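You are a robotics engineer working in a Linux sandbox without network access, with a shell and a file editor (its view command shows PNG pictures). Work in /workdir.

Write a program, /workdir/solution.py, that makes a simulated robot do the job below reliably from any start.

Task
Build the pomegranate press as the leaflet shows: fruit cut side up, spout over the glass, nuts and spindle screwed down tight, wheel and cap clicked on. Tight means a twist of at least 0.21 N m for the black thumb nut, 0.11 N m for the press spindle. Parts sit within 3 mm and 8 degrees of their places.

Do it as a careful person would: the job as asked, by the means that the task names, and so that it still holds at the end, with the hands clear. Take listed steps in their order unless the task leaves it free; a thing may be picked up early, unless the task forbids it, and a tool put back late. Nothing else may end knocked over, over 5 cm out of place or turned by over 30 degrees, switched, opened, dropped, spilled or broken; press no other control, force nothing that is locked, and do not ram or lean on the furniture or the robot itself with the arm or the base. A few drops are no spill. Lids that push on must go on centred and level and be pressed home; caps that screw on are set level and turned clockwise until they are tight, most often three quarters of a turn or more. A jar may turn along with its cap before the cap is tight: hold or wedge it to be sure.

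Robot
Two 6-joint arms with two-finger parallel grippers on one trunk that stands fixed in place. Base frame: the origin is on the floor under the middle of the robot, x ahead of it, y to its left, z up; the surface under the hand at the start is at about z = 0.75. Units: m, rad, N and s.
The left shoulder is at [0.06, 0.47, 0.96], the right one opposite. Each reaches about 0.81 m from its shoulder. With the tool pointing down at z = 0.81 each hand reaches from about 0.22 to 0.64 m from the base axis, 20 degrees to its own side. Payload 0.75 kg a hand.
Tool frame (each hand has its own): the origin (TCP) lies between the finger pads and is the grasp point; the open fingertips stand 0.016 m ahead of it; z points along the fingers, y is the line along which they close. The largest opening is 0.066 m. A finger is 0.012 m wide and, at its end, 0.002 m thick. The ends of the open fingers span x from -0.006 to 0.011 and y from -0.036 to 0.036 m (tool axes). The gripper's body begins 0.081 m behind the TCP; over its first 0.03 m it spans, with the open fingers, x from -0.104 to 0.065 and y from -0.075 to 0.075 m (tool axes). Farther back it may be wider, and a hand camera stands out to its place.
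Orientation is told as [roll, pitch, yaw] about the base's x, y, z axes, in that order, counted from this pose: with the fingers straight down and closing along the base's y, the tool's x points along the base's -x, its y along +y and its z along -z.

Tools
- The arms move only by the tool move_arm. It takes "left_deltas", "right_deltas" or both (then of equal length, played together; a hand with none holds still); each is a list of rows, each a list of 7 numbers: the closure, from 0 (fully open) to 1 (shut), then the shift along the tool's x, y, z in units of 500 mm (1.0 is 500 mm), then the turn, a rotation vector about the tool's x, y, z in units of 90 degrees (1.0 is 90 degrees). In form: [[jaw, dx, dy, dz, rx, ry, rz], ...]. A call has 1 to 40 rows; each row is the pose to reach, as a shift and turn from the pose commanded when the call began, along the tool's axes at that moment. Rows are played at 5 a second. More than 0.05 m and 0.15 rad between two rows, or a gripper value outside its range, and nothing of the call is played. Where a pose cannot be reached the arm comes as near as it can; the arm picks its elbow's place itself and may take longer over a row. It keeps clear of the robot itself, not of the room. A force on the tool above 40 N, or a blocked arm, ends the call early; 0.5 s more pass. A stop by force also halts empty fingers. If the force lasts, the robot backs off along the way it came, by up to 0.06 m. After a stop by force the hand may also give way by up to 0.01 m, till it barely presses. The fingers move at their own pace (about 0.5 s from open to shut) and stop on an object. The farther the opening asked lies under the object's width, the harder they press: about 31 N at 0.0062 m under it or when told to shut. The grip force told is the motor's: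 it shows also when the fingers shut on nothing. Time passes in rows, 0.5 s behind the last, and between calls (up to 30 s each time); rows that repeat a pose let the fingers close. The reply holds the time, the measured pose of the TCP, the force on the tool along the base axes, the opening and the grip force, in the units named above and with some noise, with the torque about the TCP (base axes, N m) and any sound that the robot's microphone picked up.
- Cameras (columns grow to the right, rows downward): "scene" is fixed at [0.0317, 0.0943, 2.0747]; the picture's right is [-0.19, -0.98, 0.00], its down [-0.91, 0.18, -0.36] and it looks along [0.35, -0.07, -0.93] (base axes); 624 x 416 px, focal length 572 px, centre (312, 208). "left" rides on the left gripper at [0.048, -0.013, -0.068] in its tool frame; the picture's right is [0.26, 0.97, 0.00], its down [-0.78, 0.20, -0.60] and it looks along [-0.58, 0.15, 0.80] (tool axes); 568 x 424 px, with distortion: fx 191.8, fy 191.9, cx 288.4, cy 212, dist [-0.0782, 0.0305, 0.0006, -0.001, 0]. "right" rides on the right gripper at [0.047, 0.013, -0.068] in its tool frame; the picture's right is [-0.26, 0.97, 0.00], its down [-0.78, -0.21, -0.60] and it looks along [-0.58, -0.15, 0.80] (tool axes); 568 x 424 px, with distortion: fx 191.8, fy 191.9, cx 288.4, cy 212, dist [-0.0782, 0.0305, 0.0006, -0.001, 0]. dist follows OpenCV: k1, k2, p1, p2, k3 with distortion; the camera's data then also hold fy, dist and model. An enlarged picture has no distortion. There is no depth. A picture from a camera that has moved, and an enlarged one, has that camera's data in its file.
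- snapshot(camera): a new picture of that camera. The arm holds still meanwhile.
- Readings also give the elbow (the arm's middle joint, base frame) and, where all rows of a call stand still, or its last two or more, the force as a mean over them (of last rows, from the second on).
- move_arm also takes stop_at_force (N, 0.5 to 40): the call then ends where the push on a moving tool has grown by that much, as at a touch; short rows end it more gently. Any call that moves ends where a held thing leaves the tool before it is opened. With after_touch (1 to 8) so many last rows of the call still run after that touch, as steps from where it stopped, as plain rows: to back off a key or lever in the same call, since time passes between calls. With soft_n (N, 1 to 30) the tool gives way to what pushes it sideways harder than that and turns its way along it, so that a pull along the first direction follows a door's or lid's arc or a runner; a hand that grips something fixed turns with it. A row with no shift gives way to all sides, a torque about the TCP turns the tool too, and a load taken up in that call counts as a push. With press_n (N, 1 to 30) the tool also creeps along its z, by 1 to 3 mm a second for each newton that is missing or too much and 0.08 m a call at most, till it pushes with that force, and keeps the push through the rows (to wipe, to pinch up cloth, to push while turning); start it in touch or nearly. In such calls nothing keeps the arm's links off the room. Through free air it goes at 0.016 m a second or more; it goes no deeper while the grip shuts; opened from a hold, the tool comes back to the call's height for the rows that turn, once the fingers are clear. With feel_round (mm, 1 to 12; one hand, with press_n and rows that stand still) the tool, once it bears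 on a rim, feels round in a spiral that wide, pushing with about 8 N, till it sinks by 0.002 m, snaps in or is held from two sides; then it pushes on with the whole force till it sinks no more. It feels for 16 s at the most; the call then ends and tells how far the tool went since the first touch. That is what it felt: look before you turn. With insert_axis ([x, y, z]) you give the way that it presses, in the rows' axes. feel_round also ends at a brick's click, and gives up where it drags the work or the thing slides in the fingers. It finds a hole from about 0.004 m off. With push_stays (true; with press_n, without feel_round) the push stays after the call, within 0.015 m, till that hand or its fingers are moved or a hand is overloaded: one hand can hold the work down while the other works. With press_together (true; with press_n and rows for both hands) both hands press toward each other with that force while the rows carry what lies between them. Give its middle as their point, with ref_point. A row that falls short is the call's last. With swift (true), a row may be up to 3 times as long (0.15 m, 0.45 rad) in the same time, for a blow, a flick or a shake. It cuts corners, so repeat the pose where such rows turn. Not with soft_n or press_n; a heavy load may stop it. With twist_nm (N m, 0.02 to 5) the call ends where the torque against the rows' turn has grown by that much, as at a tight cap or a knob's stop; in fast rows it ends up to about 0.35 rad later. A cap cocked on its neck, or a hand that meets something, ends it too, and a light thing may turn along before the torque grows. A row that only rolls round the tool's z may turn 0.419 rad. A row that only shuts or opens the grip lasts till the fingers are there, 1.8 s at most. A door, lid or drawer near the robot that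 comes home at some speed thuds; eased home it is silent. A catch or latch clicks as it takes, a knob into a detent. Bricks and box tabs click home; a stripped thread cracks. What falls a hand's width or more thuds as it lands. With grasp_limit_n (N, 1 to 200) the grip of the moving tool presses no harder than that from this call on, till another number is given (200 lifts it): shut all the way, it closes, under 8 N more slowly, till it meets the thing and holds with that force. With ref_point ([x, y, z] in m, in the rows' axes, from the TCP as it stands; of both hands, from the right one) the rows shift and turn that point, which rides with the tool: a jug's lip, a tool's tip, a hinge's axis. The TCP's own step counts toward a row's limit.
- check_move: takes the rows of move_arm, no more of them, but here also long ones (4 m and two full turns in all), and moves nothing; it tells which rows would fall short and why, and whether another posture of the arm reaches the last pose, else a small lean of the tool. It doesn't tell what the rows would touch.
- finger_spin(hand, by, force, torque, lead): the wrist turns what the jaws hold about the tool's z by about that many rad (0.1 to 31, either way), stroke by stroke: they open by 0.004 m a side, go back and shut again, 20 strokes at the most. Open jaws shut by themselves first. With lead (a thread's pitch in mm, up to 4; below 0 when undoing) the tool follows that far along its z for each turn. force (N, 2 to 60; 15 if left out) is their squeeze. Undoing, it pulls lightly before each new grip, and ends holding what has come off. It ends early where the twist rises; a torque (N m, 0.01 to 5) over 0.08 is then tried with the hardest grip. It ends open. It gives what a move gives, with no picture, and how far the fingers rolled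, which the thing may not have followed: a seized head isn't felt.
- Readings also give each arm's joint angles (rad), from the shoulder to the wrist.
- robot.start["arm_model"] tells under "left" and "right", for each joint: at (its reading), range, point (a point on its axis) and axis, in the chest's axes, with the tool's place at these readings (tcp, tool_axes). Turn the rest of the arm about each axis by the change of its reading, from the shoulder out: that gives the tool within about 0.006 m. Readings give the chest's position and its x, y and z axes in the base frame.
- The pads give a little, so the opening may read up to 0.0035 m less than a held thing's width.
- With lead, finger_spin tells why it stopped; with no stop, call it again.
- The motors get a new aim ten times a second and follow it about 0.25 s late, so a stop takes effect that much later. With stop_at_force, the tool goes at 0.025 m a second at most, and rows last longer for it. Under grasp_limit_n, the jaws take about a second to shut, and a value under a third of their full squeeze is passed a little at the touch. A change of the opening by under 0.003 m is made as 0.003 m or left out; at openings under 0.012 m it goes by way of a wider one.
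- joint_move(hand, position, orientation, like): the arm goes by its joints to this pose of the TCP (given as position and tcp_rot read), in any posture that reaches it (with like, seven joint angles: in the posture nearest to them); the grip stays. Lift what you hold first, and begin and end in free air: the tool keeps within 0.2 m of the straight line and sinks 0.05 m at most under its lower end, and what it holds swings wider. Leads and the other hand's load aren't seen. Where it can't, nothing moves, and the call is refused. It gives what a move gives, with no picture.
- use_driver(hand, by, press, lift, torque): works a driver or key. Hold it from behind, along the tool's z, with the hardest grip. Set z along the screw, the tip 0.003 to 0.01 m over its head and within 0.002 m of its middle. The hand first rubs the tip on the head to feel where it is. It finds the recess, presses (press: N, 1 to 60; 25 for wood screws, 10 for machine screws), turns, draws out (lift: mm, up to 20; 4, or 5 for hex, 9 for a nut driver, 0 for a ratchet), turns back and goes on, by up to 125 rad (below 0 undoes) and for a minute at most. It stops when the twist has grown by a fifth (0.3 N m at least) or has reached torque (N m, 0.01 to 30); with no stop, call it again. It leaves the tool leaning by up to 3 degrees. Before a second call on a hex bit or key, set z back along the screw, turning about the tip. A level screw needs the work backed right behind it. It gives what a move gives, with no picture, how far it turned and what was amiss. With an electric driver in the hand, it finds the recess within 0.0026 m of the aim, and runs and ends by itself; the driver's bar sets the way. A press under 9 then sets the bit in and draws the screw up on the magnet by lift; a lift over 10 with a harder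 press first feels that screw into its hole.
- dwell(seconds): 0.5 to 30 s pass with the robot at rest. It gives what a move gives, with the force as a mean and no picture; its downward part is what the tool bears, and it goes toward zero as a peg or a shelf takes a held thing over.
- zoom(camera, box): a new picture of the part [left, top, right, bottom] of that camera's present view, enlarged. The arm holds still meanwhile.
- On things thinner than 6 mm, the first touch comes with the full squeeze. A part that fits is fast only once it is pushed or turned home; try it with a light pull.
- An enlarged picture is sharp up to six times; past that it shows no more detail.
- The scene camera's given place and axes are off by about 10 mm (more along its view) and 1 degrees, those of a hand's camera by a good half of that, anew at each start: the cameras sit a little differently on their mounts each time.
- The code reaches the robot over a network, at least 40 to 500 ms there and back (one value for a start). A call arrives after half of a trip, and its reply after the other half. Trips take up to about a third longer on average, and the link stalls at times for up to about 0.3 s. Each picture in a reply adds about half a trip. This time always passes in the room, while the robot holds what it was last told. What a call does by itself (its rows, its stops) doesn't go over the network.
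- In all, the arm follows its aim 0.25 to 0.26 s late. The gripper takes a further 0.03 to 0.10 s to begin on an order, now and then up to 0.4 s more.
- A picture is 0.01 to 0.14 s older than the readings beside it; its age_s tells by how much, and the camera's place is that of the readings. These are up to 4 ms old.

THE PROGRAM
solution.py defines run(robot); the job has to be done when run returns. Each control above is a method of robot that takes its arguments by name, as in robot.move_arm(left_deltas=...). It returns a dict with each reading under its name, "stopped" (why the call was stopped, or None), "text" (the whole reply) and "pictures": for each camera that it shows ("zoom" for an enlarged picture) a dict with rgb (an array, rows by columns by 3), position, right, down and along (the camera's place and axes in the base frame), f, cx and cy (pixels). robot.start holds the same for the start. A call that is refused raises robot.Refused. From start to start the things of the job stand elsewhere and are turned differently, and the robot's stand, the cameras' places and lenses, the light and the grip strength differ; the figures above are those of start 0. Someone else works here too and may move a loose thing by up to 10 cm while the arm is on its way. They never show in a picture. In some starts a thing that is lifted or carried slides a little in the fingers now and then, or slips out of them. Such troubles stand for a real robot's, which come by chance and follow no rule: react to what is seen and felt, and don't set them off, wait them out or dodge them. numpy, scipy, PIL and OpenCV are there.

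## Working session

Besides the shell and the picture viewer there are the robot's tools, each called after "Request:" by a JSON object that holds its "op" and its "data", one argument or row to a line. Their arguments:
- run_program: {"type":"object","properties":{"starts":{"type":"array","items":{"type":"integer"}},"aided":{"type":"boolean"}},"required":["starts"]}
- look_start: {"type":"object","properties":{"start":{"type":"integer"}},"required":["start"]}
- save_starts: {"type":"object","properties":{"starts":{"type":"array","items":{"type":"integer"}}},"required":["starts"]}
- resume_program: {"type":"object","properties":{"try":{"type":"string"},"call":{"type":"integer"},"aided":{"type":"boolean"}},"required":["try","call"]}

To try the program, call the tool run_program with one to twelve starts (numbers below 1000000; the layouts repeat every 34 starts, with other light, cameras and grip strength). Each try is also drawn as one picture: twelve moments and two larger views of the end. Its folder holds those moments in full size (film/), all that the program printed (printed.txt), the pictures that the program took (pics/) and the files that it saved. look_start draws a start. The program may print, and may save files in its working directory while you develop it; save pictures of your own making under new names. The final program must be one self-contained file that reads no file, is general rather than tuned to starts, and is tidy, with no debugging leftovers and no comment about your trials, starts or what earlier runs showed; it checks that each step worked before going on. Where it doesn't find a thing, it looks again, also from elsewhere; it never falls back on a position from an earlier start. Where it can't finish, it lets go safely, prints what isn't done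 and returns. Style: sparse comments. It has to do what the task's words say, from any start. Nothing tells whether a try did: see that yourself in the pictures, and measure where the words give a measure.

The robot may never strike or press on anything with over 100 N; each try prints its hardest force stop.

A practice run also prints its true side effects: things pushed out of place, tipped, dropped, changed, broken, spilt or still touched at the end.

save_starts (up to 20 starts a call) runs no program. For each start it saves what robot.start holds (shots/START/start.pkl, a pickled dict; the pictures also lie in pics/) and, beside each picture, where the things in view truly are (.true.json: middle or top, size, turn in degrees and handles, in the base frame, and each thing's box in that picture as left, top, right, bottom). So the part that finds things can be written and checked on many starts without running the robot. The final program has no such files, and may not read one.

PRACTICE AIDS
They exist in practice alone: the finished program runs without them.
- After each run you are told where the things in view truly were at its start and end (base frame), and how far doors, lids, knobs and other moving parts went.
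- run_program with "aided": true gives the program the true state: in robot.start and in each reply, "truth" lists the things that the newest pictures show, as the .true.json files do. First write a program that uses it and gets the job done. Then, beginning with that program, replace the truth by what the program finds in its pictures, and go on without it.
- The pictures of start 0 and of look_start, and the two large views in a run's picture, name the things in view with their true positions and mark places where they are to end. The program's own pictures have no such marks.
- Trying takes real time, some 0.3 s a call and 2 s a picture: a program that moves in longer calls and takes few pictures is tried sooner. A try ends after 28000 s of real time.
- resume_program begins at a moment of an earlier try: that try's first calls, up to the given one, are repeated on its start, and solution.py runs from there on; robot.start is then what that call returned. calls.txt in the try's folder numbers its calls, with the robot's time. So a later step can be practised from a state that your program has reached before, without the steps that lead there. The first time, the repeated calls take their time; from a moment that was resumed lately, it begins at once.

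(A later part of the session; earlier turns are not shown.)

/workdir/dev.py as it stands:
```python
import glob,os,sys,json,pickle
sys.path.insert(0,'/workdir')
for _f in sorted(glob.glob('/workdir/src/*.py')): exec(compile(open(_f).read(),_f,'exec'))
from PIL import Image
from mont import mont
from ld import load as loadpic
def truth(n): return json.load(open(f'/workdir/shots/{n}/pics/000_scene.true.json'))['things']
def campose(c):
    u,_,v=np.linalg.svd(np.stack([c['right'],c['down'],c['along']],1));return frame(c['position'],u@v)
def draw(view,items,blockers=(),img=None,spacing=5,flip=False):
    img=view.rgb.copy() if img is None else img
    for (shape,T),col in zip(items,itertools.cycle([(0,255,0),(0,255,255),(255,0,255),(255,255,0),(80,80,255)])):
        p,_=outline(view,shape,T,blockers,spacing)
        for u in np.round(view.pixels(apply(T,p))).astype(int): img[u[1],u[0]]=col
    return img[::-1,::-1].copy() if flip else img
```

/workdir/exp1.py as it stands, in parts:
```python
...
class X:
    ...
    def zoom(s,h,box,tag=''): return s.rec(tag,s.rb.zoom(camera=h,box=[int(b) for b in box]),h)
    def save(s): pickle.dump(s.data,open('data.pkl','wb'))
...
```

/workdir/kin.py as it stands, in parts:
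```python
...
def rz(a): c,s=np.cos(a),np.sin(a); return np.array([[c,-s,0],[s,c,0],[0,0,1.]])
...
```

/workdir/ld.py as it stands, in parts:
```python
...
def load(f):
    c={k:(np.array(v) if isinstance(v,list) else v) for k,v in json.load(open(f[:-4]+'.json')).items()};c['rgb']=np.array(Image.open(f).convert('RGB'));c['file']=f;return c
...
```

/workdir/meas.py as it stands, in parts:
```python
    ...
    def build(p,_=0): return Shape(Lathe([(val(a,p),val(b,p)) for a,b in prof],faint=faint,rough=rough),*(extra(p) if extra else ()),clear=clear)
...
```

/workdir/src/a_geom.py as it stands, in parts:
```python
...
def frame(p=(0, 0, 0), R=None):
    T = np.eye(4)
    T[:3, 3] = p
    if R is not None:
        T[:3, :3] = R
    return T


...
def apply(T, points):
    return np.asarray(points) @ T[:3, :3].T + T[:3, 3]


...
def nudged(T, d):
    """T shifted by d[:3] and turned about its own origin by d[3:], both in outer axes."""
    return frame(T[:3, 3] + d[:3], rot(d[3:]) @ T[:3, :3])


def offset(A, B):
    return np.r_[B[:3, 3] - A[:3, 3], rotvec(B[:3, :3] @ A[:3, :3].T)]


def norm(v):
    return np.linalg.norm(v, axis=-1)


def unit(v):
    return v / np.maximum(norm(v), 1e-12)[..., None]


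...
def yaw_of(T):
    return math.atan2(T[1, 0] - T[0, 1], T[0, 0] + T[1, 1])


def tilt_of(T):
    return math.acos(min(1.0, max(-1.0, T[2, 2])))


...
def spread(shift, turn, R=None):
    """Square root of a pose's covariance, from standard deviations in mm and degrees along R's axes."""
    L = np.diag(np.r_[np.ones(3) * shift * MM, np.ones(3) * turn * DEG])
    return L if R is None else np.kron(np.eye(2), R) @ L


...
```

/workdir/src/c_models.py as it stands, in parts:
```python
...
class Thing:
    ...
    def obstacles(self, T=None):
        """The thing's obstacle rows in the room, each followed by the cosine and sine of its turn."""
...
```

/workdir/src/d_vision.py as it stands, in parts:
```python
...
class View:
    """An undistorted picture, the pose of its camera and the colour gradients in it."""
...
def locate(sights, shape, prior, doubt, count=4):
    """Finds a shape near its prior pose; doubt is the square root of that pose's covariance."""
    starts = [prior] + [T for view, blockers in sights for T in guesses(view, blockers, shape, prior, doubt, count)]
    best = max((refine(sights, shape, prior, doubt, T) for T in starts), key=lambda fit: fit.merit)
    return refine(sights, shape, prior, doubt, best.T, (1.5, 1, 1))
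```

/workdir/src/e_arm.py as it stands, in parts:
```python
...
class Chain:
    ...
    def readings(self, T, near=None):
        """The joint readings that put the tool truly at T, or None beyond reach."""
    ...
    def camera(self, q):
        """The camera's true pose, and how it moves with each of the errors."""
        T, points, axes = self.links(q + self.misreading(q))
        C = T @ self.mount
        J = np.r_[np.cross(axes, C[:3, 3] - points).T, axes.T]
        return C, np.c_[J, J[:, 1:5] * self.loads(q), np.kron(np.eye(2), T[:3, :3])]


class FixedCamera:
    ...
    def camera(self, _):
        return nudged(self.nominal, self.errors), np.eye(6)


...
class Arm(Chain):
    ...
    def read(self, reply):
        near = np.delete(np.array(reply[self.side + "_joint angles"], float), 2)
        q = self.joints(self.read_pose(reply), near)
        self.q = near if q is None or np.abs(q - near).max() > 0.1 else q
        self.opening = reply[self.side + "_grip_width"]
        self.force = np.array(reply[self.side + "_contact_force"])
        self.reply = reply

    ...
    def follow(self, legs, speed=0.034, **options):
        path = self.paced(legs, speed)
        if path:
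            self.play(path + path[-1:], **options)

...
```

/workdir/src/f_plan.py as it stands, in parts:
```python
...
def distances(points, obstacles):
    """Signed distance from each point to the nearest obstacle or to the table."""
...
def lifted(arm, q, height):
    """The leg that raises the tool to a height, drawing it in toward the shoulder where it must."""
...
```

```bash
cd /workdir && cat mont.py ld.py exp1.py; cat meas.py | head -120; ls runs runs/005_start0 runs/005_start0/pics | head -100; python -c "
import dev
print(dev.KINDS.keys())"
```

```text
import sys
from PIL import Image
def mont(files, out, cols=2, scale=1.0):
    ims=[Image.open(f).convert('RGB') if isinstance(f,str) else Image.fromarray(f) for f in files]
    ims=[i.resize((int(i.width*scale),int(i.height*scale)),Image.LANCZOS) if scale!=1 else i for i in ims]
    w=max(i.width for i in ims);h=max(i.height for i in ims)
    rows=(len(ims)+cols-1)//cols
    M=Image.new('RGB',(w*cols,h*rows))
    for k,i in enumerate(ims): M.paste(i,((k%cols)*w,(k//cols)*h))
    M.save(out)
if __name__=='__main__':
    mont(sys.argv[4:],sys.argv[1],int(sys.argv[2]),float(sys.argv[3]))
import glob,json,numpy as np
from PIL import Image
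def load(f):
    c={k:(np.array(v) if isinstance(v,list) else v) for k,v in json.load(open(f[:-4]+'.json')).items()};c['rgb']=np.array(Image.open(f).convert('RGB'));c['file']=f;return c
def pics(run): return [load(f) for f in sorted(glob.glob(run+'/pics/*.png'))]
import numpy as np, time, pickle, os, sys
sys.path.insert(0,'/workdir')
from kin import *
class X:
    def __init__(s,robot):
        s.rb=robot;s.r=robot.start;s.cmd={h:pose(s.r,h) for h in SIDE};s.jaw={h:0. for h in SIDE};s.data=[]
    def go(s,h,p,R,jaw=None,step=0.04,hold=0,**k):
        if jaw is not None: s.jaw[h]=jaw
        p0,R0_=s.cmd[h];p=np.array(p,float)
        rv=log(R0_.T@R);d=R0_.T@(p-p0)
        n=int(max(np.linalg.norm(d)/step,np.linalg.norm(rv)/0.13))+1
        rows=[[s.jaw[h],*(d*(i+1)/n/0.5),*(rv*(i+1)/n/(np.pi/2))] for i in range(n)]
        rows+= [rows[-1]]*hold
        s.r=s.rb.move_arm(**{h+'_deltas':rows},**k);s.cmd[h]=(p,R)
        if s.r['stopped']: print('STOP',s.r['stopped'])
        return s.r
    def goj(s,h,p,R):
        q0=ik(h,*s.cmd[h],near=joints(s.r,h));q1=ik(h,np.array(p,float),R,near=q0)
        if q1 is None: print('unreach',p);return False
        p0,Q0=s.cmd[h];n=1
        while True:
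            P=[fk(h,q0+(q1-q0)*i/n) for i in range(n+1)]
            if all(np.linalg.norm(a[0]-b[0])<0.045 and np.linalg.norm(log(a[1].T@b[1]))<0.14 for a,b in zip(P,P[1:])):break
            n+=1
        P=P[1:]
        while P:
            part,P=P[:20],P[20:]
            p0,Q0=s.cmd[h]
            rows=[[s.jaw[h],*(Q0.T@(a-p0)/0.5),*(log(Q0.T@A)/(np.pi/2))] for a,A in part]
            if not P: rows.append(rows[-1])
            s.r=s.rb.move_arm(**{h+'_deltas':rows});s.cmd[h]=part[-1]
            if s.r['stopped']: print('STOP',s.r['stopped'])
        return True
    def rec(s,tag,c,h=None):
        pic=list(c['pictures'].values())[0]
        s.data.append(dict(tag=tag,h=h,pic=pic,r={k:v for k,v in s.r.items() if k not in('pictures','text')},cmd=dict(s.cmd),truth=c.get('truth')))
        return pic
    def snap(s,h,tag=''): return s.rec(tag,s.rb.snapshot(camera=h),h)
    def zoom(s,h,box,tag=''): return s.rec(tag,s.rb.zoom(camera=h,box=[int(b) for b in box]),h)
    def save(s): pickle.dump(s.data,open('data.pkl','wb'))
def proj(c,P):
    d=np.array(P)-c['position'];x=d@c['right']/(d@c['along']);y=d@c['down']/(d@c['along'])
    if 'dist' in c:
        k=c['dist'];r2=x*x+y*y;g=1+k[0]*r2+k[1]*r2*r2;x,y=x*g,y*g
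    return np.array([c['cx']+c['f']*x,c['cy']+c['f']*y])
def both(x,T,step=0.02,hold=1,**k):
    n=max(int(max(np.linalg.norm(T[h][0]-x.cmd[h][0])/step,np.linalg.norm(log(x.cmd[h][1].T@T[h][1]))/0.13))+1 for h in T)
    a={}
    for h,(p,R) in T.items():
        p0,Q=x.cmd[h];d=Q.T@(p-p0);rv=log(Q.T@R)
        a[h+'_deltas']=[[x.jaw[h],*(d*min(i+1,n)/n/0.5),*(rv*min(i+1,n)/n/(np.pi/2))] for i in range(n+hold)];x.cmd[h]=(p,R)
    x.r=x.rb.move_arm(**a,**k)
    if x.r['stopped']: print('STOP',x.r['stopped'])
def show(x,h,tag=''):
    p,R=pose(x.r,h);print(tag,h,np.round(p,4),'err',np.round((x.cmd[h][0]-p)*1e3,1),'F',x.r[h+'_contact_force'],x.r[h+'_torque'],'w',x.r[h+'_grip_width'],x.r[h+'_grasp_force'],[l for l in x.r['text'].split('\n') if not l.startswith(('left','right','chest','time'))])
class Cal0:
    def __init__(s,n):
        s.c=pickle.load(open('/workdir/cal0.pkl','rb'))[n]
    def dq(s,h,q):
        from fitarm import grav
        y=s.c['x'][h];return y[6:12]+y[12:18]*grav(h,q)
    def mount(s,h):
        y=s.c['x'][h];M=s.c['M'][h];return M[0]+y[:3],exp(y[3:6])@M[1]
    def cmd(s,h,p,R):
        q=ik(h,p,R)
        return None if q is None else fk(h,q-s.dq(h,q))
    def tool(s,h,c):
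        M=s.c['M'][h];A=np.stack([c['right'],c['down'],c['along']],1);u,_,v=np.linalg.svd(A);R=u@v@M[1].T
        q=ik(h,c['position']-R@M[0],R);return fk(h,q+s.dq(h,q))
    def cam(s,h,c):
        p,R=s.tool(h,c);m=s.mount(h);A=R@m[1]
        return dict(c,position=p+R@m[0],right=A[:,0],down=A[:,1],along=A[:,2])
from dev import *
from exp1 import Cal0
np.set_printoptions(precision=2,suppress=True,linewidth=200)
C={n:Cal0(n) for n in (0,7,14)}
def hv(n,h,c): return View(c,campose(C[n].cam(h,c)))
def v14(i): return hv(14,'left' if i<110 else 'right',loadpic(f'runs/008_start14/pics/{i:03d}_zoom.png'))
E0=pickle.load(open('runs/004_start0/data.pkl','rb'));D0=pickle.load(open('runs/008_start0/data.pkl','rb'))
def v0(i,D=E0): return hv(0,D[i]['h'],D[i]['pic'])
def tp(n,name,view=None):
    L=[t for t in truth(n) if name in t['name']]
    t=min(L,key=lambda t:norm(view.pixels(np.array(t['centre']))-view.size/2)) if view else L[0]
    return frame([*t['centre'][:2],t['foot_top_z'][0]],rz(t['yaw']*DEG))
def smap(view,T,rmax,z0,z1,d=0.1):
    rs=np.arange(1,rmax,d);zs=np.arange(z0,z1,d);a=np.linspace(0,math.tau,90,endpoint=False);S=np.zeros((len(zs),len(rs)))
    for i,z in enumerate(zs):
        P=np.stack([rs[:,None]*np.cos(a),rs[:,None]*np.sin(a),np.full((len(rs),90),z)],-1).reshape(-1,3)*MM
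        t=np.tile(np.c_[-np.sin(a),np.cos(a),0*a],(len(rs),1))
        px,n,_=view.linearise(apply(T,P),t@T[:3,:3].T);at=px.reshape(len(rs),90,2).astype(np.float32);n=n.reshape(len(rs),90,2)
        gx=cv2.remap(view.gx,at,None,1);gy=cv2.remap(view.gy,at,None,1)
        g=norm(gx*n[...,:1]+gy*n[...,1:]);k=norm(gx*n[...,1:]-gy*n[...,:1])
        S[i]=(np.log1p((g/view.grain)**2)*g**2/(g**2+(8*k)**2+1e-6)).mean(1)
    return rs,zs,S
def peaks(rs,zs,S,n=12):
    pk=np.argwhere(S==maximum_filter(S,7));pk=pk[np.argsort(-S[tuple(pk.T)])[:n]]
    return ' '.join(f'({rs[j]:.1f},{zs[i]:.1f}):{S[i,j]:.1f}' for i,j in pk)
def study(name,shape,views,poses,rmax,z0,z1,L=None):
    ims=[];tot=0
    for v,T in zip(views,poses):
        f=locate([(v,())],shape,T,spread([2,2,0.5],[0.1,0.1,0.01]) if L is None else L)
        print(name,'score %.2f'%f.score,offset(T,f.T)[:3]*1e3)
        rs,zs,S=smap(v,f.T,rmax,z0,z1);tot=tot+S;ims.append(draw(v,[(shape,f.T)],flip=True))
    print('  ',peaks(rs,zs,tot/len(views),14))
    return ims
def shapefit(build,par,obs,widths=(12,9,6,6,4,3,2,2,1.5,1,1,1),groups=None,verbose=True):
    """par: name->(value,sigma). obs: list of dict(view,T,L,arg,block,group). Pose of each = nudged(T, L u_own + G u_group)."""
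    names=[k for k in par if par[k][1]>0];val={k:float(v[0]) for k,v in par.items()};n=len(names)
    groups=groups or {};gi={g:n+6*i for i,g in enumerate(groups)};o0=n+6*len(groups);N=o0+6*len(obs);u=np.zeros(N)
    def vals(): return dict(val,**{k:val[k]+u[i]*par[k][1] for i,k in enumerate(names)})
    def pose(j,o):
        d=o['L']@u[o0+6*j:o0+6*j+6]
        if o.get('group') in groups: d=d+groups[o['group']]@u[gi[o['group']]:][:6]
        return nudged(o['T'],d)
    for w in widths:
        H=np.eye(N);g=-u.copy();cur=vals();cache={};sc=[]
        def B(arg,k=None,e=0):
            if (arg,k,e) not in cache: cache[arg,k,e]=build(dict(cur,**({k:cur[k]+e} if k else {})),arg)
            return cache[arg,k,e]
        for j,o in enumerate(obs):
            v=o['view'];T=pose(j,o);sh=B(o.get('arg'));eye=apply(inv(T),v.eye);step=7.0137*max((apply(T,sh.middle)-v.eye)@v.T[:3,2],0.04)/v.f
            P,Tn=sh.edges(eye,step);W=apply(T,P);keep=v.inside(v.pixels(W))&((W-v.eye)@v.T[:3,2]>0.02)&(np.abs((unit(P-eye)*Tn).sum(1))<0.96)
            if 'keep' in o: keep&=o['keep'](P)
            for s2,T2 in [(sh,T),*o.get('block',())]: keep[keep]=~s2.hides(apply(inv(T2),W[keep]),apply(inv(T2),v.eye))
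            if keep.sum()<8: continue
            px,nr,gain=v.linearise(W[keep],Tn[keep]@T[:3,:3].T);gap,sup=v.nearest_edges(px,nr,w);J=np.zeros((keep.sum(),N))
            for i,k in enumerate(names):
                for e in (1e-4,-1e-4):
                    P2=B(o.get('arg'),k,e).edges(eye,step)[0]
                    if P2.shape==P.shape and np.abs(P2-P).max()<1e-5: J[:,i]=(((P2-P)[keep]@T[:3,:3].T)*gain).sum(1)/e*par[k][1];break
            Jp=np.c_[gain,np.cross(W[keep]-T[:3,3],gain)];J[:,o0+6*j:o0+6*j+6]=Jp@o['L']
            if o.get('group') in groups: J[:,gi[o['group']]:gi[o['group']]+6]=Jp@groups[o['group']]
            wt=sup/max(1,sup.sum()/100)/(0.7*w)**2;H+=J.T@(J*wt[:,None]);g+=J.T@(gap*wt);sc.append(sup.mean())
        u+=np.linalg.solve(H,g)
    cur=vals();sd=np.sqrt(np.diag(np.linalg.inv(H)))
    if verbose: print('score %.2f min %.2f'%(np.mean(sc),np.min(sc)),' '.join(f'{k}={cur[k]:.2f}±{sd[i]*par[k][1]:.2f}' for i,k in enumerate(names)))
    for j,o in enumerate(obs): o['fit']=pose(j,o)
    return cur
def fingers0(w,p=dict(zt=15.5,x0=-1.6,x1=8.4,g0=0,t=1.8,X0=-22,X1=18.9,g=5.5,T=26.4),pad=0.):
    return Shape(*[Hull([(x,s*(w/2+y),p['zt']+pad) for x in (p['x0']-pad,p['x1']+pad) for y in (p['g0']-pad,p['t']+pad)]+[(x,s*(w/2+y),-40) for x in (p['X0']-pad,p['X1']+pad) for y in (p['g']-pad,p['T']+pad)]) for s in (-1,1)],
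      *[box((-30,27),(s*(w/2+5),s*(w/2+27)),(-62,-40)) for s in (-1,1)])
def slab(x0,x1,y0,y1,h,f):
    k=0.3*f
    pts=[(x,y,z) for i,zs in ((0,(f,h-f)),(k,(k,h-k)),(f,(0,h))) for z in zs for x in (x0+i,x1-i) for y in (y0+i,y1-i)]
    S=[Hull(pts,False)]
    for z in (f,h-f):
        S+=[Lathe([(0,x0+f),(f,x0+f),(f,x1-f),(0,x1-f)],(0,y,z),ry(math.pi/2),faint=range(4)) for y in (y0+f,y1-f)]
        S+=[Lathe([(0,y0+f),(f,y0+f),(f,y1-f),(0,y1-f)],(x,0,z),rx(-math.pi/2),faint=range(4)) for x in (x0+f,x1-f)]
    return S
CH={n:pickle.load(open(f'/workdir/cal1_{n}.pkl','rb'))[0] for n in (0,7,14)}
def hq(n,h,c): a=CH[n][h];return a.joints(camera_pose(c)@inv(a.nominal_mount))
def hv(n,h,c):
    a=CH[n][h];q=hq(n,h,c);v=View(c,a.camera(q)[0]);v.block=[(fingers(0.066,1.5),a.tool(q))];v.n=n;return v
def lathe_fit(name,prof,views,poses,faint=(),rough=(),fixed={},clear=False,extra=None,par0={},widths=(5,4,3,3,2,2,1.5,1.5,1,1),G=None,show=True,sig=0.7):
    """prof: list of (r,z); entries may be numbers (fixed) or (name,value)."""
    par=dict(par0)
    for v in prof:
        for e in v:
            if isinstance(e,str) and '=' in e: k,x=e.split('=');par[k]=(float(x),sig)
    def val(e,p): return e if not isinstance(e,str) else eval(e.split('=')[0],{},p)
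    def build(p,_=0): return Shape(Lathe([(val(a,p),val(b,p)) for a,b in prof],faint=faint,rough=rough),*(extra(p) if extra else ()),clear=clear)
    sh=build({k:v[0] for k,v in par.items()});obs=[];Gs={}
    G=spread([3,3,1.0],[0.1,0.1,0.01]) if G is None else G
    for v,T in zip(views,poses):
        f=locate([(v,v.block)],sh,T,G);obs.append(dict(view=v,T=f.T,L=spread(0.25,0.08),group=v.n,block=v.block,T0=T))
    for n in {o['group'] for o in obs}:
        O=[o for o in obs if o['group']==n];d=np.mean([offset(o['T0'],o['T']) for o in O],0);Gs[n]=G
        for o in O:
            o['T']=nudged(o['T0'],d)
    print(name,end=' ');cur=shapefit(build,par,obs,groups=Gs,widths=(10,7)+tuple(widths))
    print('    off',*[offset(o['T0'],o['fit'])[:3]*1e3 for o in obs])
    return cur,[draw(o['view'],[(build(cur),o['fit'])],o['block'],flip=True,spacing=6) for o in obs],obs
def section(obs,rmax,z0,z1,cur=None):
    S=0
    for o in obs: rs,zs,s=smap(o['view'],o['fit'],rmax,z0,z1);S=S+s/len(obs)
    print('    peaks',peaks(rs,zs,S,16))
def hit(v,px,z):
    d=v.ray(np.array(px,float));return v.eye+d*(z-v.eye[2])/d[2]
def vs(k,a,b=None):
    V=[v14(i) for i in a];P=[tp(14,k,v) for v in V]
    if b: V.append(v0(b));P.append(tp(0,k,V[-1]))
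    return V,P
def gen_fit(name,build,par,views,poses,G=None,widths=(7,5,4,3,3,2,2,1.5,1.5,1,1)):
    sh=build({k:v[0] for k,v in par.items()},0);obs=[];G=spread([3,3,1.0],[0.1,0.1,1]) if G is None else G
    for v,T in zip(views,poses): obs.append(dict(view=v,T=locate([(v,v.block)],sh,T,G).T,L=spread(0.3,0.1),group=v.n,block=v.block,T0=T))
    for n in {o['group'] for o in obs}:
        O=[o for o in obs if o['group']==n];d=np.median([offset(o['T0'],o['T']) for o in O],0)
        for o in O: o['T']=nudged(o['T0'],d)
    print(name,end=' ');cur=shapefit(build,par,obs,groups={o['group']:G for o in obs},widths=widths)
    print('    off',*[offset(o['T0'],o['fit'])[[0,1,2,5]]*1e3 for o in obs])
    return cur,[draw(o['view'],[(build(cur,0),o['fit'])],o['block'],flip=True,spacing=5) for o in obs],obs
runs:
002_start0
003_start0
004_start0
005_start0
005_start14
005_start7
006_start7
007_start14
008_start0
008_start14
008_start7
009_start0
009_start7

runs/005_start0:
calls.txt
data.pkl
film
film.png
pics
printed.txt
sfm.pkl
solution.py

runs/005_start0/pics:
000_left.json
000_left.png
000_right.json
000_right.png
000_scene.json
000_scene.png
005_scene.json
005_scene.png
006_zoom.json
006_zoom.png
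007_zoom.json
007_zoom.png
008_zoom.json
008_zoom.png
009_zoom.json
009_zoom.png
010_zoom.json
010_zoom.png
011_zoom.json
011_zoom.png
012_zoom.json
012_zoom.png
013_zoom.json
013_zoom.png
014_zoom.json
014_zoom.png
016_left.json
016_left.png
017_zoom.json
017_zoom.png
020_left.json
020_left.png
021_zoom.json
021_zoom.png
023_left.json
023_left.png
024_zoom.json
024_zoom.png
027_left.json
027_left.png
028_zoom.json
028_zoom.png
030_left.json
030_left.png
031_zoom.json
031_zoom.png
035_left.json
035_left.png
036_zoom.json
036_zoom.png
040_left.json
040_left.png
041_zoom.json
041_zoom.png
044_left.json
044_left.png
045_zoom.json
045_zoom.png
047_left.json
047_left.png
048_zoom.json
048_zoom.png
051_left.json
051_left.png
052_zoom.json
052_zoom.png
054_left.json
054_left.png
055_zoom.json
055_zoom.png
058_left.json
058_left.png
059_zoom.json
059_zoom.png
dict_keys(['base', 'rack', 'glass', 'strainer', 'pan', 'disc', 'fruit', 'basket', 'plate', 'column', 'crossbar', 'washer', 'nut', 'spindle', 'wheel', 'cap'])
```

View /workdir/start0/pics/000_scene.png

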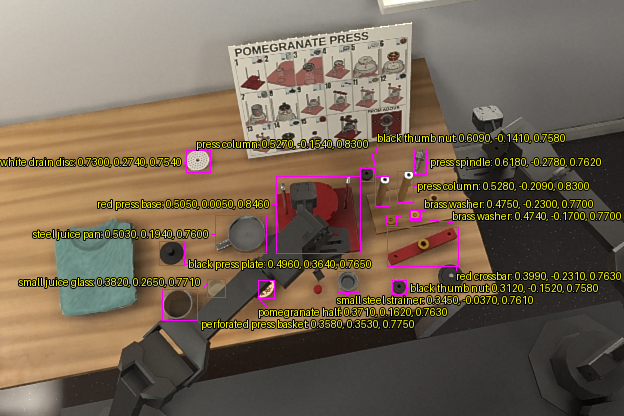

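```bash
cd /workdir && cat shots/0/pics/000_scene.true.json | head -c 5000; echo; cat shots/0/pics/000_scene.json
```

```text
{"time_s": 0.0, "things": [{"name": "red press base", "centre": [0.505, 0.005, 0.846], "size": [0.19, 0.169, 0.192], "yaw": -95.0, "tilt": 0, "foot_top_z": [0.75, 0.942], "box": [276, 176, 360, 253]}, {"name": "small juice glass", "centre": [0.382, 0.265, 0.771], "size": [0.041, 0.041, 0.042], "yaw": 33.0, "tilt": 0, "foot_top_z": [0.75, 0.792], "box": [207, 279, 225, 297]}, {"name": "small steel strainer", "centre": [0.345, -0.037, 0.761], "size": [0.049, 0.049, 0.022], "yaw": 24.0, "tilt": 0, "foot_top_z": [0.75, 0.772], "box": [337, 271, 359, 292]}, {"name": "steel juice pan", "centre": [0.503, 0.194, 0.76], "size": [0.092, 0.126, 0.02], "yaw": -165.0, "tilt": 0, "foot_top_z": [0.75, 0.77], "box": [215, 215, 266, 253]}, {"name": "white drain disc", "centre": [0.73, 0.274, 0.754], "size": [0.058, 0.058, 0.009], "yaw": 107.0, "tilt": 0, "foot_top_z": [0.75, 0.759], "box": [186, 150, 210, 172]}, {"name": "pomegranate half", "centre": [0.371, 0.162, 0.763], "size": [0.056, 0.056, 0.027], "yaw": 133.0, "tilt": 0, "foot_top_z": [0.75, 0.777], "box": [258, 280, 274, 298]}, {"name": "perforated press basket", "centre": [0.358, 0.353, 0.775], "size": [0.068, 0.068, 0.05], "yaw": -76.0, "tilt": 0, "foot_top_z": [0.75, 0.8], "box": [162, 289, 197, 320]}, {"name": "black press plate", "centre": [0.496, 0.364, 0.765], "size": [0.058, 0.058, 0.03], "yaw": 66.0, "tilt": 0, "foot_top_z": [0.75, 0.78], "box": [159, 241, 184, 265]}, {"name": "red crossbar", "centre": [0.399, -0.231, 0.763], "size": [0.176, 0.028, 0.026], "yaw": -78.0, "tilt": 0, "foot_top_z": [0.75, 0.776], "box": [387, 227, 458, 266]}, {"name": "press column", "centre": [0.527, -0.154, 0.83],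 "size": [0.019, 0.019, 0.14], "yaw": -89.0, "tilt": 0, "foot_top_z": [0.76, 0.9], "box": [375, 176, 389, 206]}, {"name": "brass washer", "centre": [0.474, -0.17, 0.77], "size": [0.024, 0.024, 0.004], "yaw": -89.0, "tilt": 0, "foot_top_z": [0.768, 0.772], "box": [386, 215, 396, 225]}, {"name": "press column", "centre": [0.528, -0.209, 0.83], "size": [0.019, 0.019, 0.14], "yaw": -89.0, "tilt": 0, "foot_top_z": [0.76, 0.9], "box": [397, 171, 413, 202]}, {"name": "brass washer", "centre": [0.475, -0.23, 0.77], "size": [0.024, 0.024, 0.004], "yaw": -89.0, "tilt": 0, "foot_top_z": [0.768, 0.772], "box": [410, 210, 420, 220]}, {"name": "black thumb nut", "centre": [0.609, -0.141, 0.758], "size": [0.032, 0.032, 0.016], "yaw": -152.0, "tilt": 0, "foot_top_z": [0.75, 0.766], "box": [360, 168, 373, 181]}, {"name": "black thumb nut", "centre": [0.312, -0.152, 0.758], "size": [0.032, 0.032, 0.016], "yaw": 76.0, "tilt": 0, "foot_top_z": [0.75, 0.766], "box": [392, 280, 406, 294]}, {"name": "press spindle", "centre": [0.618, -0.278, 0.762], "size": [0.026, 0.026, 0.065], "yaw": 153.0, "tilt": 79, "foot_top_z": [0.743, 0.78], "box": [414, 149, 426, 174]}]}
{"position": [0.0317, 0.0943, 2.0747], "right": [-0.1949, -0.9808, 0.0], "down": [-0.9144, 0.1817, -0.3617], "along": [0.3548, -0.0705, -0.9323], "f": 571.5, "cx": 312.0, "cy": 208.0, "age_s": 0.023}
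```

```bash
cd /workdir && cat > build.py <<'EOF'
"""build.py [extra.py ...]: development build; build.py final: the clean program."""
import glob,sys,re
final=sys.argv[1:]==['final']
text=''.join(open(f).read() for f in sorted(glob.glob('/workdir/src/*.py')))
if final:
    text=''.join(l for l in text.splitlines(True) if not l.rstrip().endswith('#DBG'))
else:
    text+='\n\n'+open('/workdir/debug.py').read()+''.join('\n\n'+open(f).read() for f in sys.argv[1:])
compile(text,'solution.py','exec')
open('/workdir/solution.py','w').write(text)
print(len(text.splitlines()),'lines')
EOF
cat > debug.py <<'EOF'
import pickle, time, os, sys, traceback
np.set_printoptions(precision=1, suppress=True, linewidth=200)
_LOG = []
def log(*a):
    with open('log.txt', 'a') as f: print(*a, file=f)
def mmdeg(d): return np.round(np.array(d) / np.repeat([MM, DEG], 3)[:len(d)], 1)
EOF
cat > src/g_survey.py <<'EOF'


# ---------------------------------------------------------------- finding the things from above

AREA = np.array([(x, y, z) for x in (0.22, 0.85) for y in (-0.5, 0.58) for z in (TABLE, TABLE + 0.06)])


def overview(robot, camera, points=AREA, detail=0.9 * MM):
    """One large picture of the scene camera, pieced together from enlarged ones."""
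    lens = robot.start["pictures"]["scene"]
    size, centre = np.array(lens["rgb"].shape[1::-1]), np.array([lens["cx"], lens["cy"]])
    local = apply(inv(camera.camera(None)[0]), points)
    pixels = np.clip(local[:, :2] / local[:, 2:] * lens["f"] + centre, 0, size)
    tile = size // np.clip(round(local[:, 2].mean() / lens["f"] / detail), 2, 6)
    low = np.minimum(pixels.min(0).astype(int), size - tile)
    high = np.maximum(pixels.max(0).astype(int), low + tile)
    scale = size[0] / tile[0]
    whole = np.zeros((*((high - low) * scale).astype(int)[::-1], 3), np.uint8)
    steps = [np.linspace(a, b - t, math.ceil((b - a) / t)).astype(int) for a, b, t in zip(low, high, tile)]
    for corner in itertools.product(*steps):
        part = robot.zoom(camera="scene", box=[int(v) for v in (*corner, *(corner + tile))])["pictures"]["zoom"]
        gain = scale * lens["f"] / part["f"]
        shift = (centre - low) * scale - 0.5 - gain * (np.array([part["cx"], part["cy"]]) - 0.5)
        cv2.warpAffine(np.ascontiguousarray(part["rgb"][..., :3]), np.c_[np.eye(2) * gain, shift], whole.shape[1::-1],
                       whole, borderMode=cv2.BORDER_TRANSPARENT)
    cx, cy = (centre - low) * scale
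    return View({"rgb": whole, "f": lens["f"] * scale, "cx": cx, "cy": cy}, camera.camera(None)[0])
EOF
cat > m_collect.py <<'EOF'
def run(robot):
    arms = {h: Arm(robot, h) for h in HANDS}
    cam = FixedCamera(robot.start['pictures']['scene'])
    for h, a in arms.items():
        goal = frame((0.15, -0.62 * a.sign, 1.06), rz(-0.9 * a.sign) @ DOWN)
        up, _ = lifted(a, a.q, 1.06)
        q = a.readings(goal)
        a.follow([up, list(np.linspace(up[-1], q, 40))])
        log(h, a.q.round(2).tolist(), mmdeg(offset(a.T, goal)))
    v = overview(robot, cam)
    pickle.dump(dict(rgb=v.rgb, f=v.f, cx=v.centre[0] + .5, cy=v.centre[1] + .5, T=v.T), open('over.pkl', 'wb'))
EOF
python build.py m_collect.py; cat runs/005_start0/pics/006_zoom.json
```

```text
1015 lines
{"position": [0.0317, 0.0943, 2.0747], "right": [-0.1949, -0.9808, 0.0], "down": [-0.9144, 0.1817, -0.3617], "along": [0.3548, -0.0705, -0.9323], "f": 2830.2, "cx": -252.6, "cy": -64.4, "age_s": 0.028}
```

Request:
{"op": "run_program", "data": {
  "starts": [0]
}}

```text
start 0: the program ran to its end; ended at 12 s after 12 calls; force stops 0; side effects: none; picture: runs/010_start0/film.png
truly, at the start (base frame, m): red press base middle [0.505, 0.005, 0.846], turned -95.0 degrees; small juice glass middle [0.382, 0.265, 0.771], turned 33.0 degrees; small steel strainer middle [0.345, -0.037, 0.761], turned 24.0 degrees; steel juice pan middle [0.503, 0.194, 0.76], turned -165.0 degrees; white drain disc middle [0.73, 0.274, 0.754], turned 107.0 degrees; pomegranate half middle [0.371, 0.162, 0.763], turned 133.0 degrees; perforated press basket middle [0.358, 0.353, 0.775], turned -76.0 degrees; black press plate middle [0.496, 0.364, 0.765], turned 66.0 degrees; red crossbar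 middle [0.399, -0.231, 0.763], turned -78.0 degrees; press column middle [0.527, -0.154, 0.83], turned -89.0 degrees; brass washer middle [0.474, -0.17, 0.77], turned -89.0 degrees; press column middle [0.528, -0.209, 0.83], turned -89.0 degrees; brass washer middle [0.475, -0.23, 0.77], turned -89.0 degrees; black thumb nut middle [0.609, -0.141, 0.758], turned -152.0 degrees; black thumb nut middle [0.312, -0.152, 0.758], turned 76.0 degrees; press spindle middle [0.618, -0.278, 0.762], turned 153.0 degrees
truly, at the end (base frame, m): red press base middle [0.505, 0.005, 0.846], turned -95.0 degrees; small juice glass middle [0.382, 0.265, 0.771], turned 33.0 degrees; small steel strainer middle [0.345, -0.037, 0.761], turned 24.0 degrees; steel juice pan middle [0.503, 0.194, 0.76], turned -165.0 degrees; white drain disc middle [0.73, 0.274, 0.754], turned 107.0 degrees; pomegranate half middle [0.371, 0.162, 0.763], turned 133.0 degrees; perforated press basket middle [0.358, 0.353, 0.775], turned -76.0 degrees; black press plate middle [0.496, 0.364, 0.765], turned 66.0 degrees; red crossbar middle [0.399, -0.231, 0.763], turned -78.0 degrees; press column middle [0.527, -0.154, 0.83], turned -89.0 degrees; brass washer middle [0.474, -0.17, 0.77], turned -89.0 degrees; press column middle [0.528, -0.209, 0.83], turned -89.0 degrees; brass washer middle [0.475, -0.23, 0.77], turned -89.0 degrees; black thumb nut middle [0.609, -0.141, 0.758], turned -152.0 degrees; black thumb nut middle [0.312, -0.152, 0.758], turned 76.0 degrees; press spindle middle [0.618, -0.278, 0.762], turned 153.0 degrees
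```

```bash
cd /workdir && cat runs/010_start0/log.txt; python -c "
from dev import *
o=pickle.load(open('runs/010_start0/over.pkl','rb'));print(o['rgb'].shape,o['f']);Image.fromarray(o['rgb']).save('v/a.png')"
```

```text
left [-1.04, -0.62, 2.14, 0.01, 1.64, -0.15] [0.8 0.6 1.8 0.4 0.4 0.5]
right [-1.05, -0.62, 2.14, 0.02, 1.64, -0.15] [ 1.1 -1.6  2.5 -0.7  0.7 -0.1]
(987, 1488, 3) 1714.5
```

View /workdir/v/a.png

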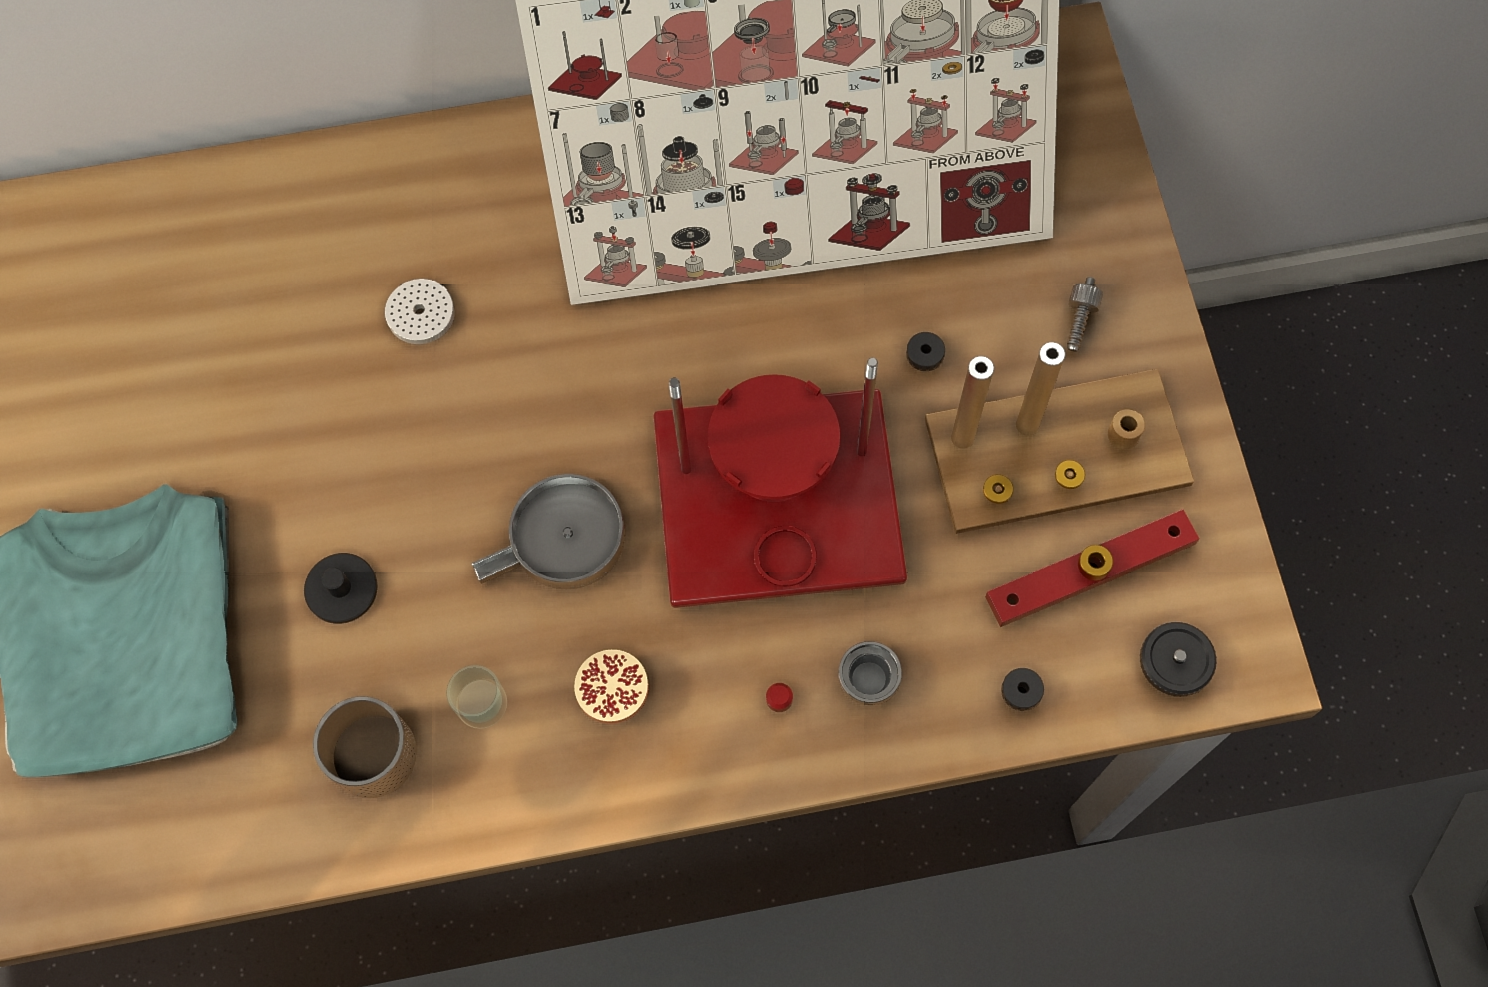

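```bash
cd /workdir && cat > lay.py <<'EOF'
from dev import *
NAMES={'base':'base','glass':'glass','strainer':'strainer','pan':'juice pan','disc':'disc','fruit':'pomegranate','basket':'basket','plate':'plate','crossbar':'crossbar','column':'column','washer':'washer','nut':'nut','spindle':'spindle'}
def tthings(L):
    out=[]
    for t in L:
        for k,v in list(NAMES.items())+[('wheel','wheel'),('cap','cap')]:
            if v in t['name']:
                th=Thing(k);T=frame([*t['centre'][:2],t['foot_top_z'][0]],rz(t['yaw']*DEG))
                if k=='base': T=T@frame((0,0.0287,0))
                if k=='pan': T=T@frame((0,0.017,0))
                th.T=T;th.t=t;out.append(th);break
    return out
def rack_of(th):
    W=[t.T[:3,3] for t in th if t.name=='washer'];C=[t.T[:3,3] for t in th if t.name=='column']
    d=np.mean(C,0)-np.mean(W,0);yaw=math.atan2(d[1],d[0])-math.atan2(53.5,-17.5)
    r=Thing('rack');R=rz(yaw);p=np.mean(W,0)-R@np.array([-.03,-.028,0]);p[2]=TABLE;r.T=frame(p,R);return r
if __name__=='__main__':
    for n in range(20):
        th=tthings(truth(n));b=th[0];r=rack_of(th);th.append(r)
        s=f'{n:2d} base {b.T[0,3]:.2f},{b.T[1,3]:5.2f},{yaw_of(b.T)/DEG:4.0f} rack {r.T[0,3]:.2f},{r.T[1,3]:5.2f},{yaw_of(r.T)/DEG:4.0f} '
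        for y in (-0.035,0.035):
            yaw=-90*DEG if yaw_of(b.T)<0 else 90*DEG
            G=frame((0.378,y,TABLE),rz(yaw));hit=set()
            for u in np.linspace(0,1,12):
                o=b.obstacles(nudged(b.T,offset(b.T,G)*u))[:1];o[0,7]=1
                for t in th[1:]:
                    if t.name in('column','washer'):continue
                    P=apply(t.T,t.kind.skin);P[:,2]=0.8
                    if distances(P,o).min()<0.006: hit.add((t.name,id(t)))
            s+='| %-38s'%' '.join(sorted(h[0] for h in hit))
        print(s)
EOF
python lay.py
```

```text
 0 base 0.53, 0.00, -95 rack 0.50,-0.23, -89 | rack strainer                         | fruit strainer                        
 1 base 0.62,-0.05, -96 rack 0.53,-0.28, -94 | crossbar glass nut strainer           | disc glass nut strainer               
 2 base 0.50, 0.01, -89 rack 0.50,-0.21, -85 | crossbar rack strainer                | strainer                              
 3 base 0.53, 0.00, -90 rack 0.50,-0.25, -88 | glass spindle                         | glass                                 
 4 base 0.51,-0.01, -93 rack 0.52,-0.23, -90 | crossbar strainer                     | nut strainer                          
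 5 base 0.53, 0.00, -90 rack 0.60,-0.24,-105 | crossbar glass strainer               | glass strainer                        
 6 base 0.59, 0.12, -98 rack 0.50,-0.15, -95 | crossbar nut nut rack strainer        | crossbar glass nut nut rack strainer  
 7 base 0.55,-0.01,-100 rack 0.59,-0.25, -75 | crossbar glass nut                    | glass nut                             
 8 base 0.57, 0.07,-104 rack 0.53,-0.18, -88 | crossbar nut nut rack strainer        | glass nut strainer                    
 9 base 0.53,-0.01, -90 rack 0.51,-0.24, -88 | glass strainer                        | glass strainer                        
10 base 0.54,-0.01, -97 rack 0.52,-0.25, -84 |                                       | disc                                  
11 base 0.54,-0.01, -87 rack 0.52,-0.24, -84 | spindle                               | spindle strainer                      
12 base 0.55, 0.14, -88 rack 0.46,-0.08, -90 | crossbar nut rack spindle             | crossbar nut rack strainer            
13 base 0.48, 0.08, -90 rack 0.50,-0.14, -92 | crossbar nut nut rack                 | crossbar nut nut rack strainer        
14 base 0.56,-0.00, -95 rack 0.51,-0.25, -91 | glass strainer                        | glass strainer                        
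15 base 0.53, 0.20, -90 rack 0.51,-0.04, -84 | crossbar disc nut rack                | crossbar disc nut rack                
16 base 0.50, 0.00, -90 rack 0.52,-0.23, -90 | crossbar nut plate                    | plate                                 
17 base 0.50,-0.02,  90 rack 0.55,-0.25, -79 | strainer                              | strainer                              
18 base 0.53, 0.00, -90 rack 0.53,-0.24, -92 | crossbar glass nut strainer           | glass strainer                        
19 base 0.53,-0.01, -96 rack 0.54,-0.24, -76 | crossbar glass nut nut                | disc glass nut nut                    
```

```bash
cd /workdir && cat >> src/g_survey.py <<'EOF'


class TopView:
    """The overview laid flat on the table, a millimetre to the pixel; rows run along x, columns along y."""

    def __init__(self, view):
        self.view, self.origin = view, AREA.min(0) - (0.03, 0.03, 0)
        rows, columns = ((np.ptp(AREA, axis=0)[:2] + 0.09) / MM).astype(int)
        corners = np.float32([(0, 0), (columns, 0), (0, rows), (columns, rows)])
        H = cv2.getPerspectiveTransform(np.float32([view.pixels(self.point(c[::-1])) for c in corners]), corners)
        self.rgb = cv2.warpPerspective(view.smooth, H, (columns, rows), borderMode=cv2.BORDER_REPLICATE)
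        self.shown = cv2.warpPerspective(np.ones(view.size[::-1], np.uint8), H, (columns, rows)) > 0

    def point(self, cell, height=0.0):
        """The point at this height over the table that is seen at a cell."""
        ground = self.origin + np.r_[cell, 0] * MM
        return ground + (self.view.eye - ground) * height / (self.view.eye[2] - TABLE)

    def cells(self, points):
        eye = self.view.eye
        ground = eye + (points - eye) * (eye[2] - TABLE) / (eye[2] - points[..., 2:])
        return (ground - self.origin)[..., :2] / MM

    def red_patches(self):
        """Middle, long and short side and direction of each red patch, the largest first."""
        r, g, b = np.moveaxis(self.rgb, 2, 0)
        mask = cv2.morphologyEx(((r > 2.2 * g) & (r > 2 * b) & (r > 25)).astype(np.uint8), cv2.MORPH_OPEN, np.ones((5, 5)))
        mask = cv2.morphologyEx(mask, cv2.MORPH_CLOSE, np.ones((3, 3)))
        patches = []
        for contour in sorted(cv2.findContours(mask, cv2.RETR_EXTERNAL, cv2.CHAIN_APPROX_SIMPLE)[0], key=cv2.contourArea)[::-1]:
            corners = cv2.boxPoints(cv2.minAreaRect(contour))[:, ::-1]
            short, long = sorted((corners[1] - corners[0], corners[2] - corners[1]), key=norm)
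            patches.append((corners.mean(0), norm(long) * MM, norm(short) * MM, math.atan2(long[1], long[0])))
        return patches


def find_base(top):
    fits = []
    for cell, long, short, direction in top.red_patches():
        if 0.12 < short and long < 0.4:
            for yaw in direction + np.arange(4) * math.pi / 2:
                prior = frame(top.point(cell, 0.02) - 0.02 * UP, rz(yaw)) @ frame((0, 0.025, 0))
                doubt = np.c_[spread([12, 12, 0], [0, 0, 5])[:, [0, 1, 5]],
                              np.r_[unit(prior[:3, 3] - top.view.eye) * 0.02, 0, 0, 0], spread(0, 0.7)[:, 3:5]]
                fits.append(locate([(top.view, ())], BASE, prior, doubt))
    best = max(fits, key=lambda fit: fit.merit, default=None)
    log("base", [round(f.score, 2) for f in fits])  #DBG
    return best if best and best.score > 0.35 else None
EOF
cat > t.py <<'EOF'
from dev import *
import dev,time
dev.log=print
o=pickle.load(open('runs/010_start0/over.pkl','rb'));v=View(o,o['T']);t=time.time();top=TopView(v);f=find_base(top);print(time.time()-t,f.T[:3,3],yaw_of(f.T)/DEG,tilt_of(f.T)/DEG)
for px in [(1000,872),(1400,783),(400,985),(1320,712),(0,965),(570,303),(1052,238),(520,0),(1060,0)]:
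    d=v.ray(np.array(px,float));print(px,[(v.eye+d*(z-v.eye[2])/d[2]).round(3) for z in (0.75,0.83,0.9)])
EOF
python t.py; python -c "
import pickle;s=pickle.load(open('/workdir/shots/0/start.pkl','rb'));print(s.keys());print(s['arm_model']['left'])"
```

```text
base [np.float64(0.17), np.float64(0.61), np.float64(0.18), np.float64(0.43)]
0.6769280433654785 [ 0.52164295 -0.01332811  0.74894229] -95.27850292797532 0.6377050564758805
(1000, 872) [array([ 0.167, -0.117,  0.75 ]), array([ 0.158, -0.104,  0.83 ]), array([ 0.151, -0.093,  0.9  ])]
(1400, 783) [array([ 0.172, -0.435,  0.75 ]), array([ 0.163, -0.403,  0.83 ]), array([ 0.156, -0.376,  0.9  ])]
(400, 985) [array([0.174, 0.339, 0.75 ]), array([0.165, 0.324, 0.83 ]), array([0.158, 0.311, 0.9  ])]
(1320, 712) [array([ 0.237, -0.392,  0.75 ]), array([ 0.225, -0.363,  0.83 ]), array([ 0.214, -0.337,  0.9  ])]
(0, 965) [array([0.246, 0.628, 0.75 ]), array([0.233, 0.596, 0.83 ]), array([0.221, 0.568, 0.9  ])]
(570, 303) [array([0.703, 0.128, 0.75 ]), array([0.662, 0.126, 0.83 ]), array([0.627, 0.125, 0.9  ])]
(1052, 238) [array([ 0.683, -0.293,  0.75 ]), array([ 0.644, -0.27 ,  0.83 ]), array([ 0.609, -0.249,  0.9  ])]
(520, 0) [array([1.019, 0.125, 0.75 ]), array([0.959, 0.124, 0.83 ]), array([0.907, 0.122, 0.9  ])]
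(1060, 0) [array([ 0.922, -0.364,  0.75 ]), array([ 0.868, -0.336,  0.83 ]), array([ 0.821, -0.312,  0.9  ])]
dict_keys(['stopped', 'text', 'time_s', 'left_position', 'left_tcp_rot', 'left_contact_force', 'left_torque', 'left_grip_width', 'left_grasp_force', 'left_joint angles', 'left_elbow', 'right_position', 'right_tcp_rot', 'right_contact_force', 'right_torque', 'right_grip_width', 'right_grasp_force', 'right_joint angles', 'right_elbow', 'chest position', 'chest axes', 'pictures', 'arm_model'])
{'at': [0.96307, 0.54576, 0.0, 0.98, 0.0, 1.63345, 0.95627], 'range': [[-3.05433, 3.05433], [-1.81514, 1.22173], [0.0, 0.0], [0.03491, 3.10669], [-3.05433, 3.05433], [-1.8326, 2.19911], [-3.05433, 3.05433]], 'point': [[0.06, 0.47, -0.0481], [0.06, 0.47, 0.0], [0.06, 0.47, 0.0], [0.178, 0.3004, 0.2255], [0.2921, 0.1363, 0.2345], [0.3491, 0.0543, 0.239], [0.348, 0.0559, 0.1343]], 'axis': [[0.0, 0.0, -1.0], [0.821, 0.571, 0.0], [0.0, 0.0, 0.0], [0.821, 0.571, 0.0], [-0.5704, 0.8201, -0.045], [0.821, 0.571, 0.0], [0.0101, -0.0145, 0.9998]], 'slides': [False, False, False, False, False, False, False], 'tcp': [0.3472, 0.0572, 0.0393], 'tool_axes': [[-0.9999, 0.0059, 0.0094], [0.006, 0.9999, 0.0145], [-0.0093, 0.0145, -0.9999]]}
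```

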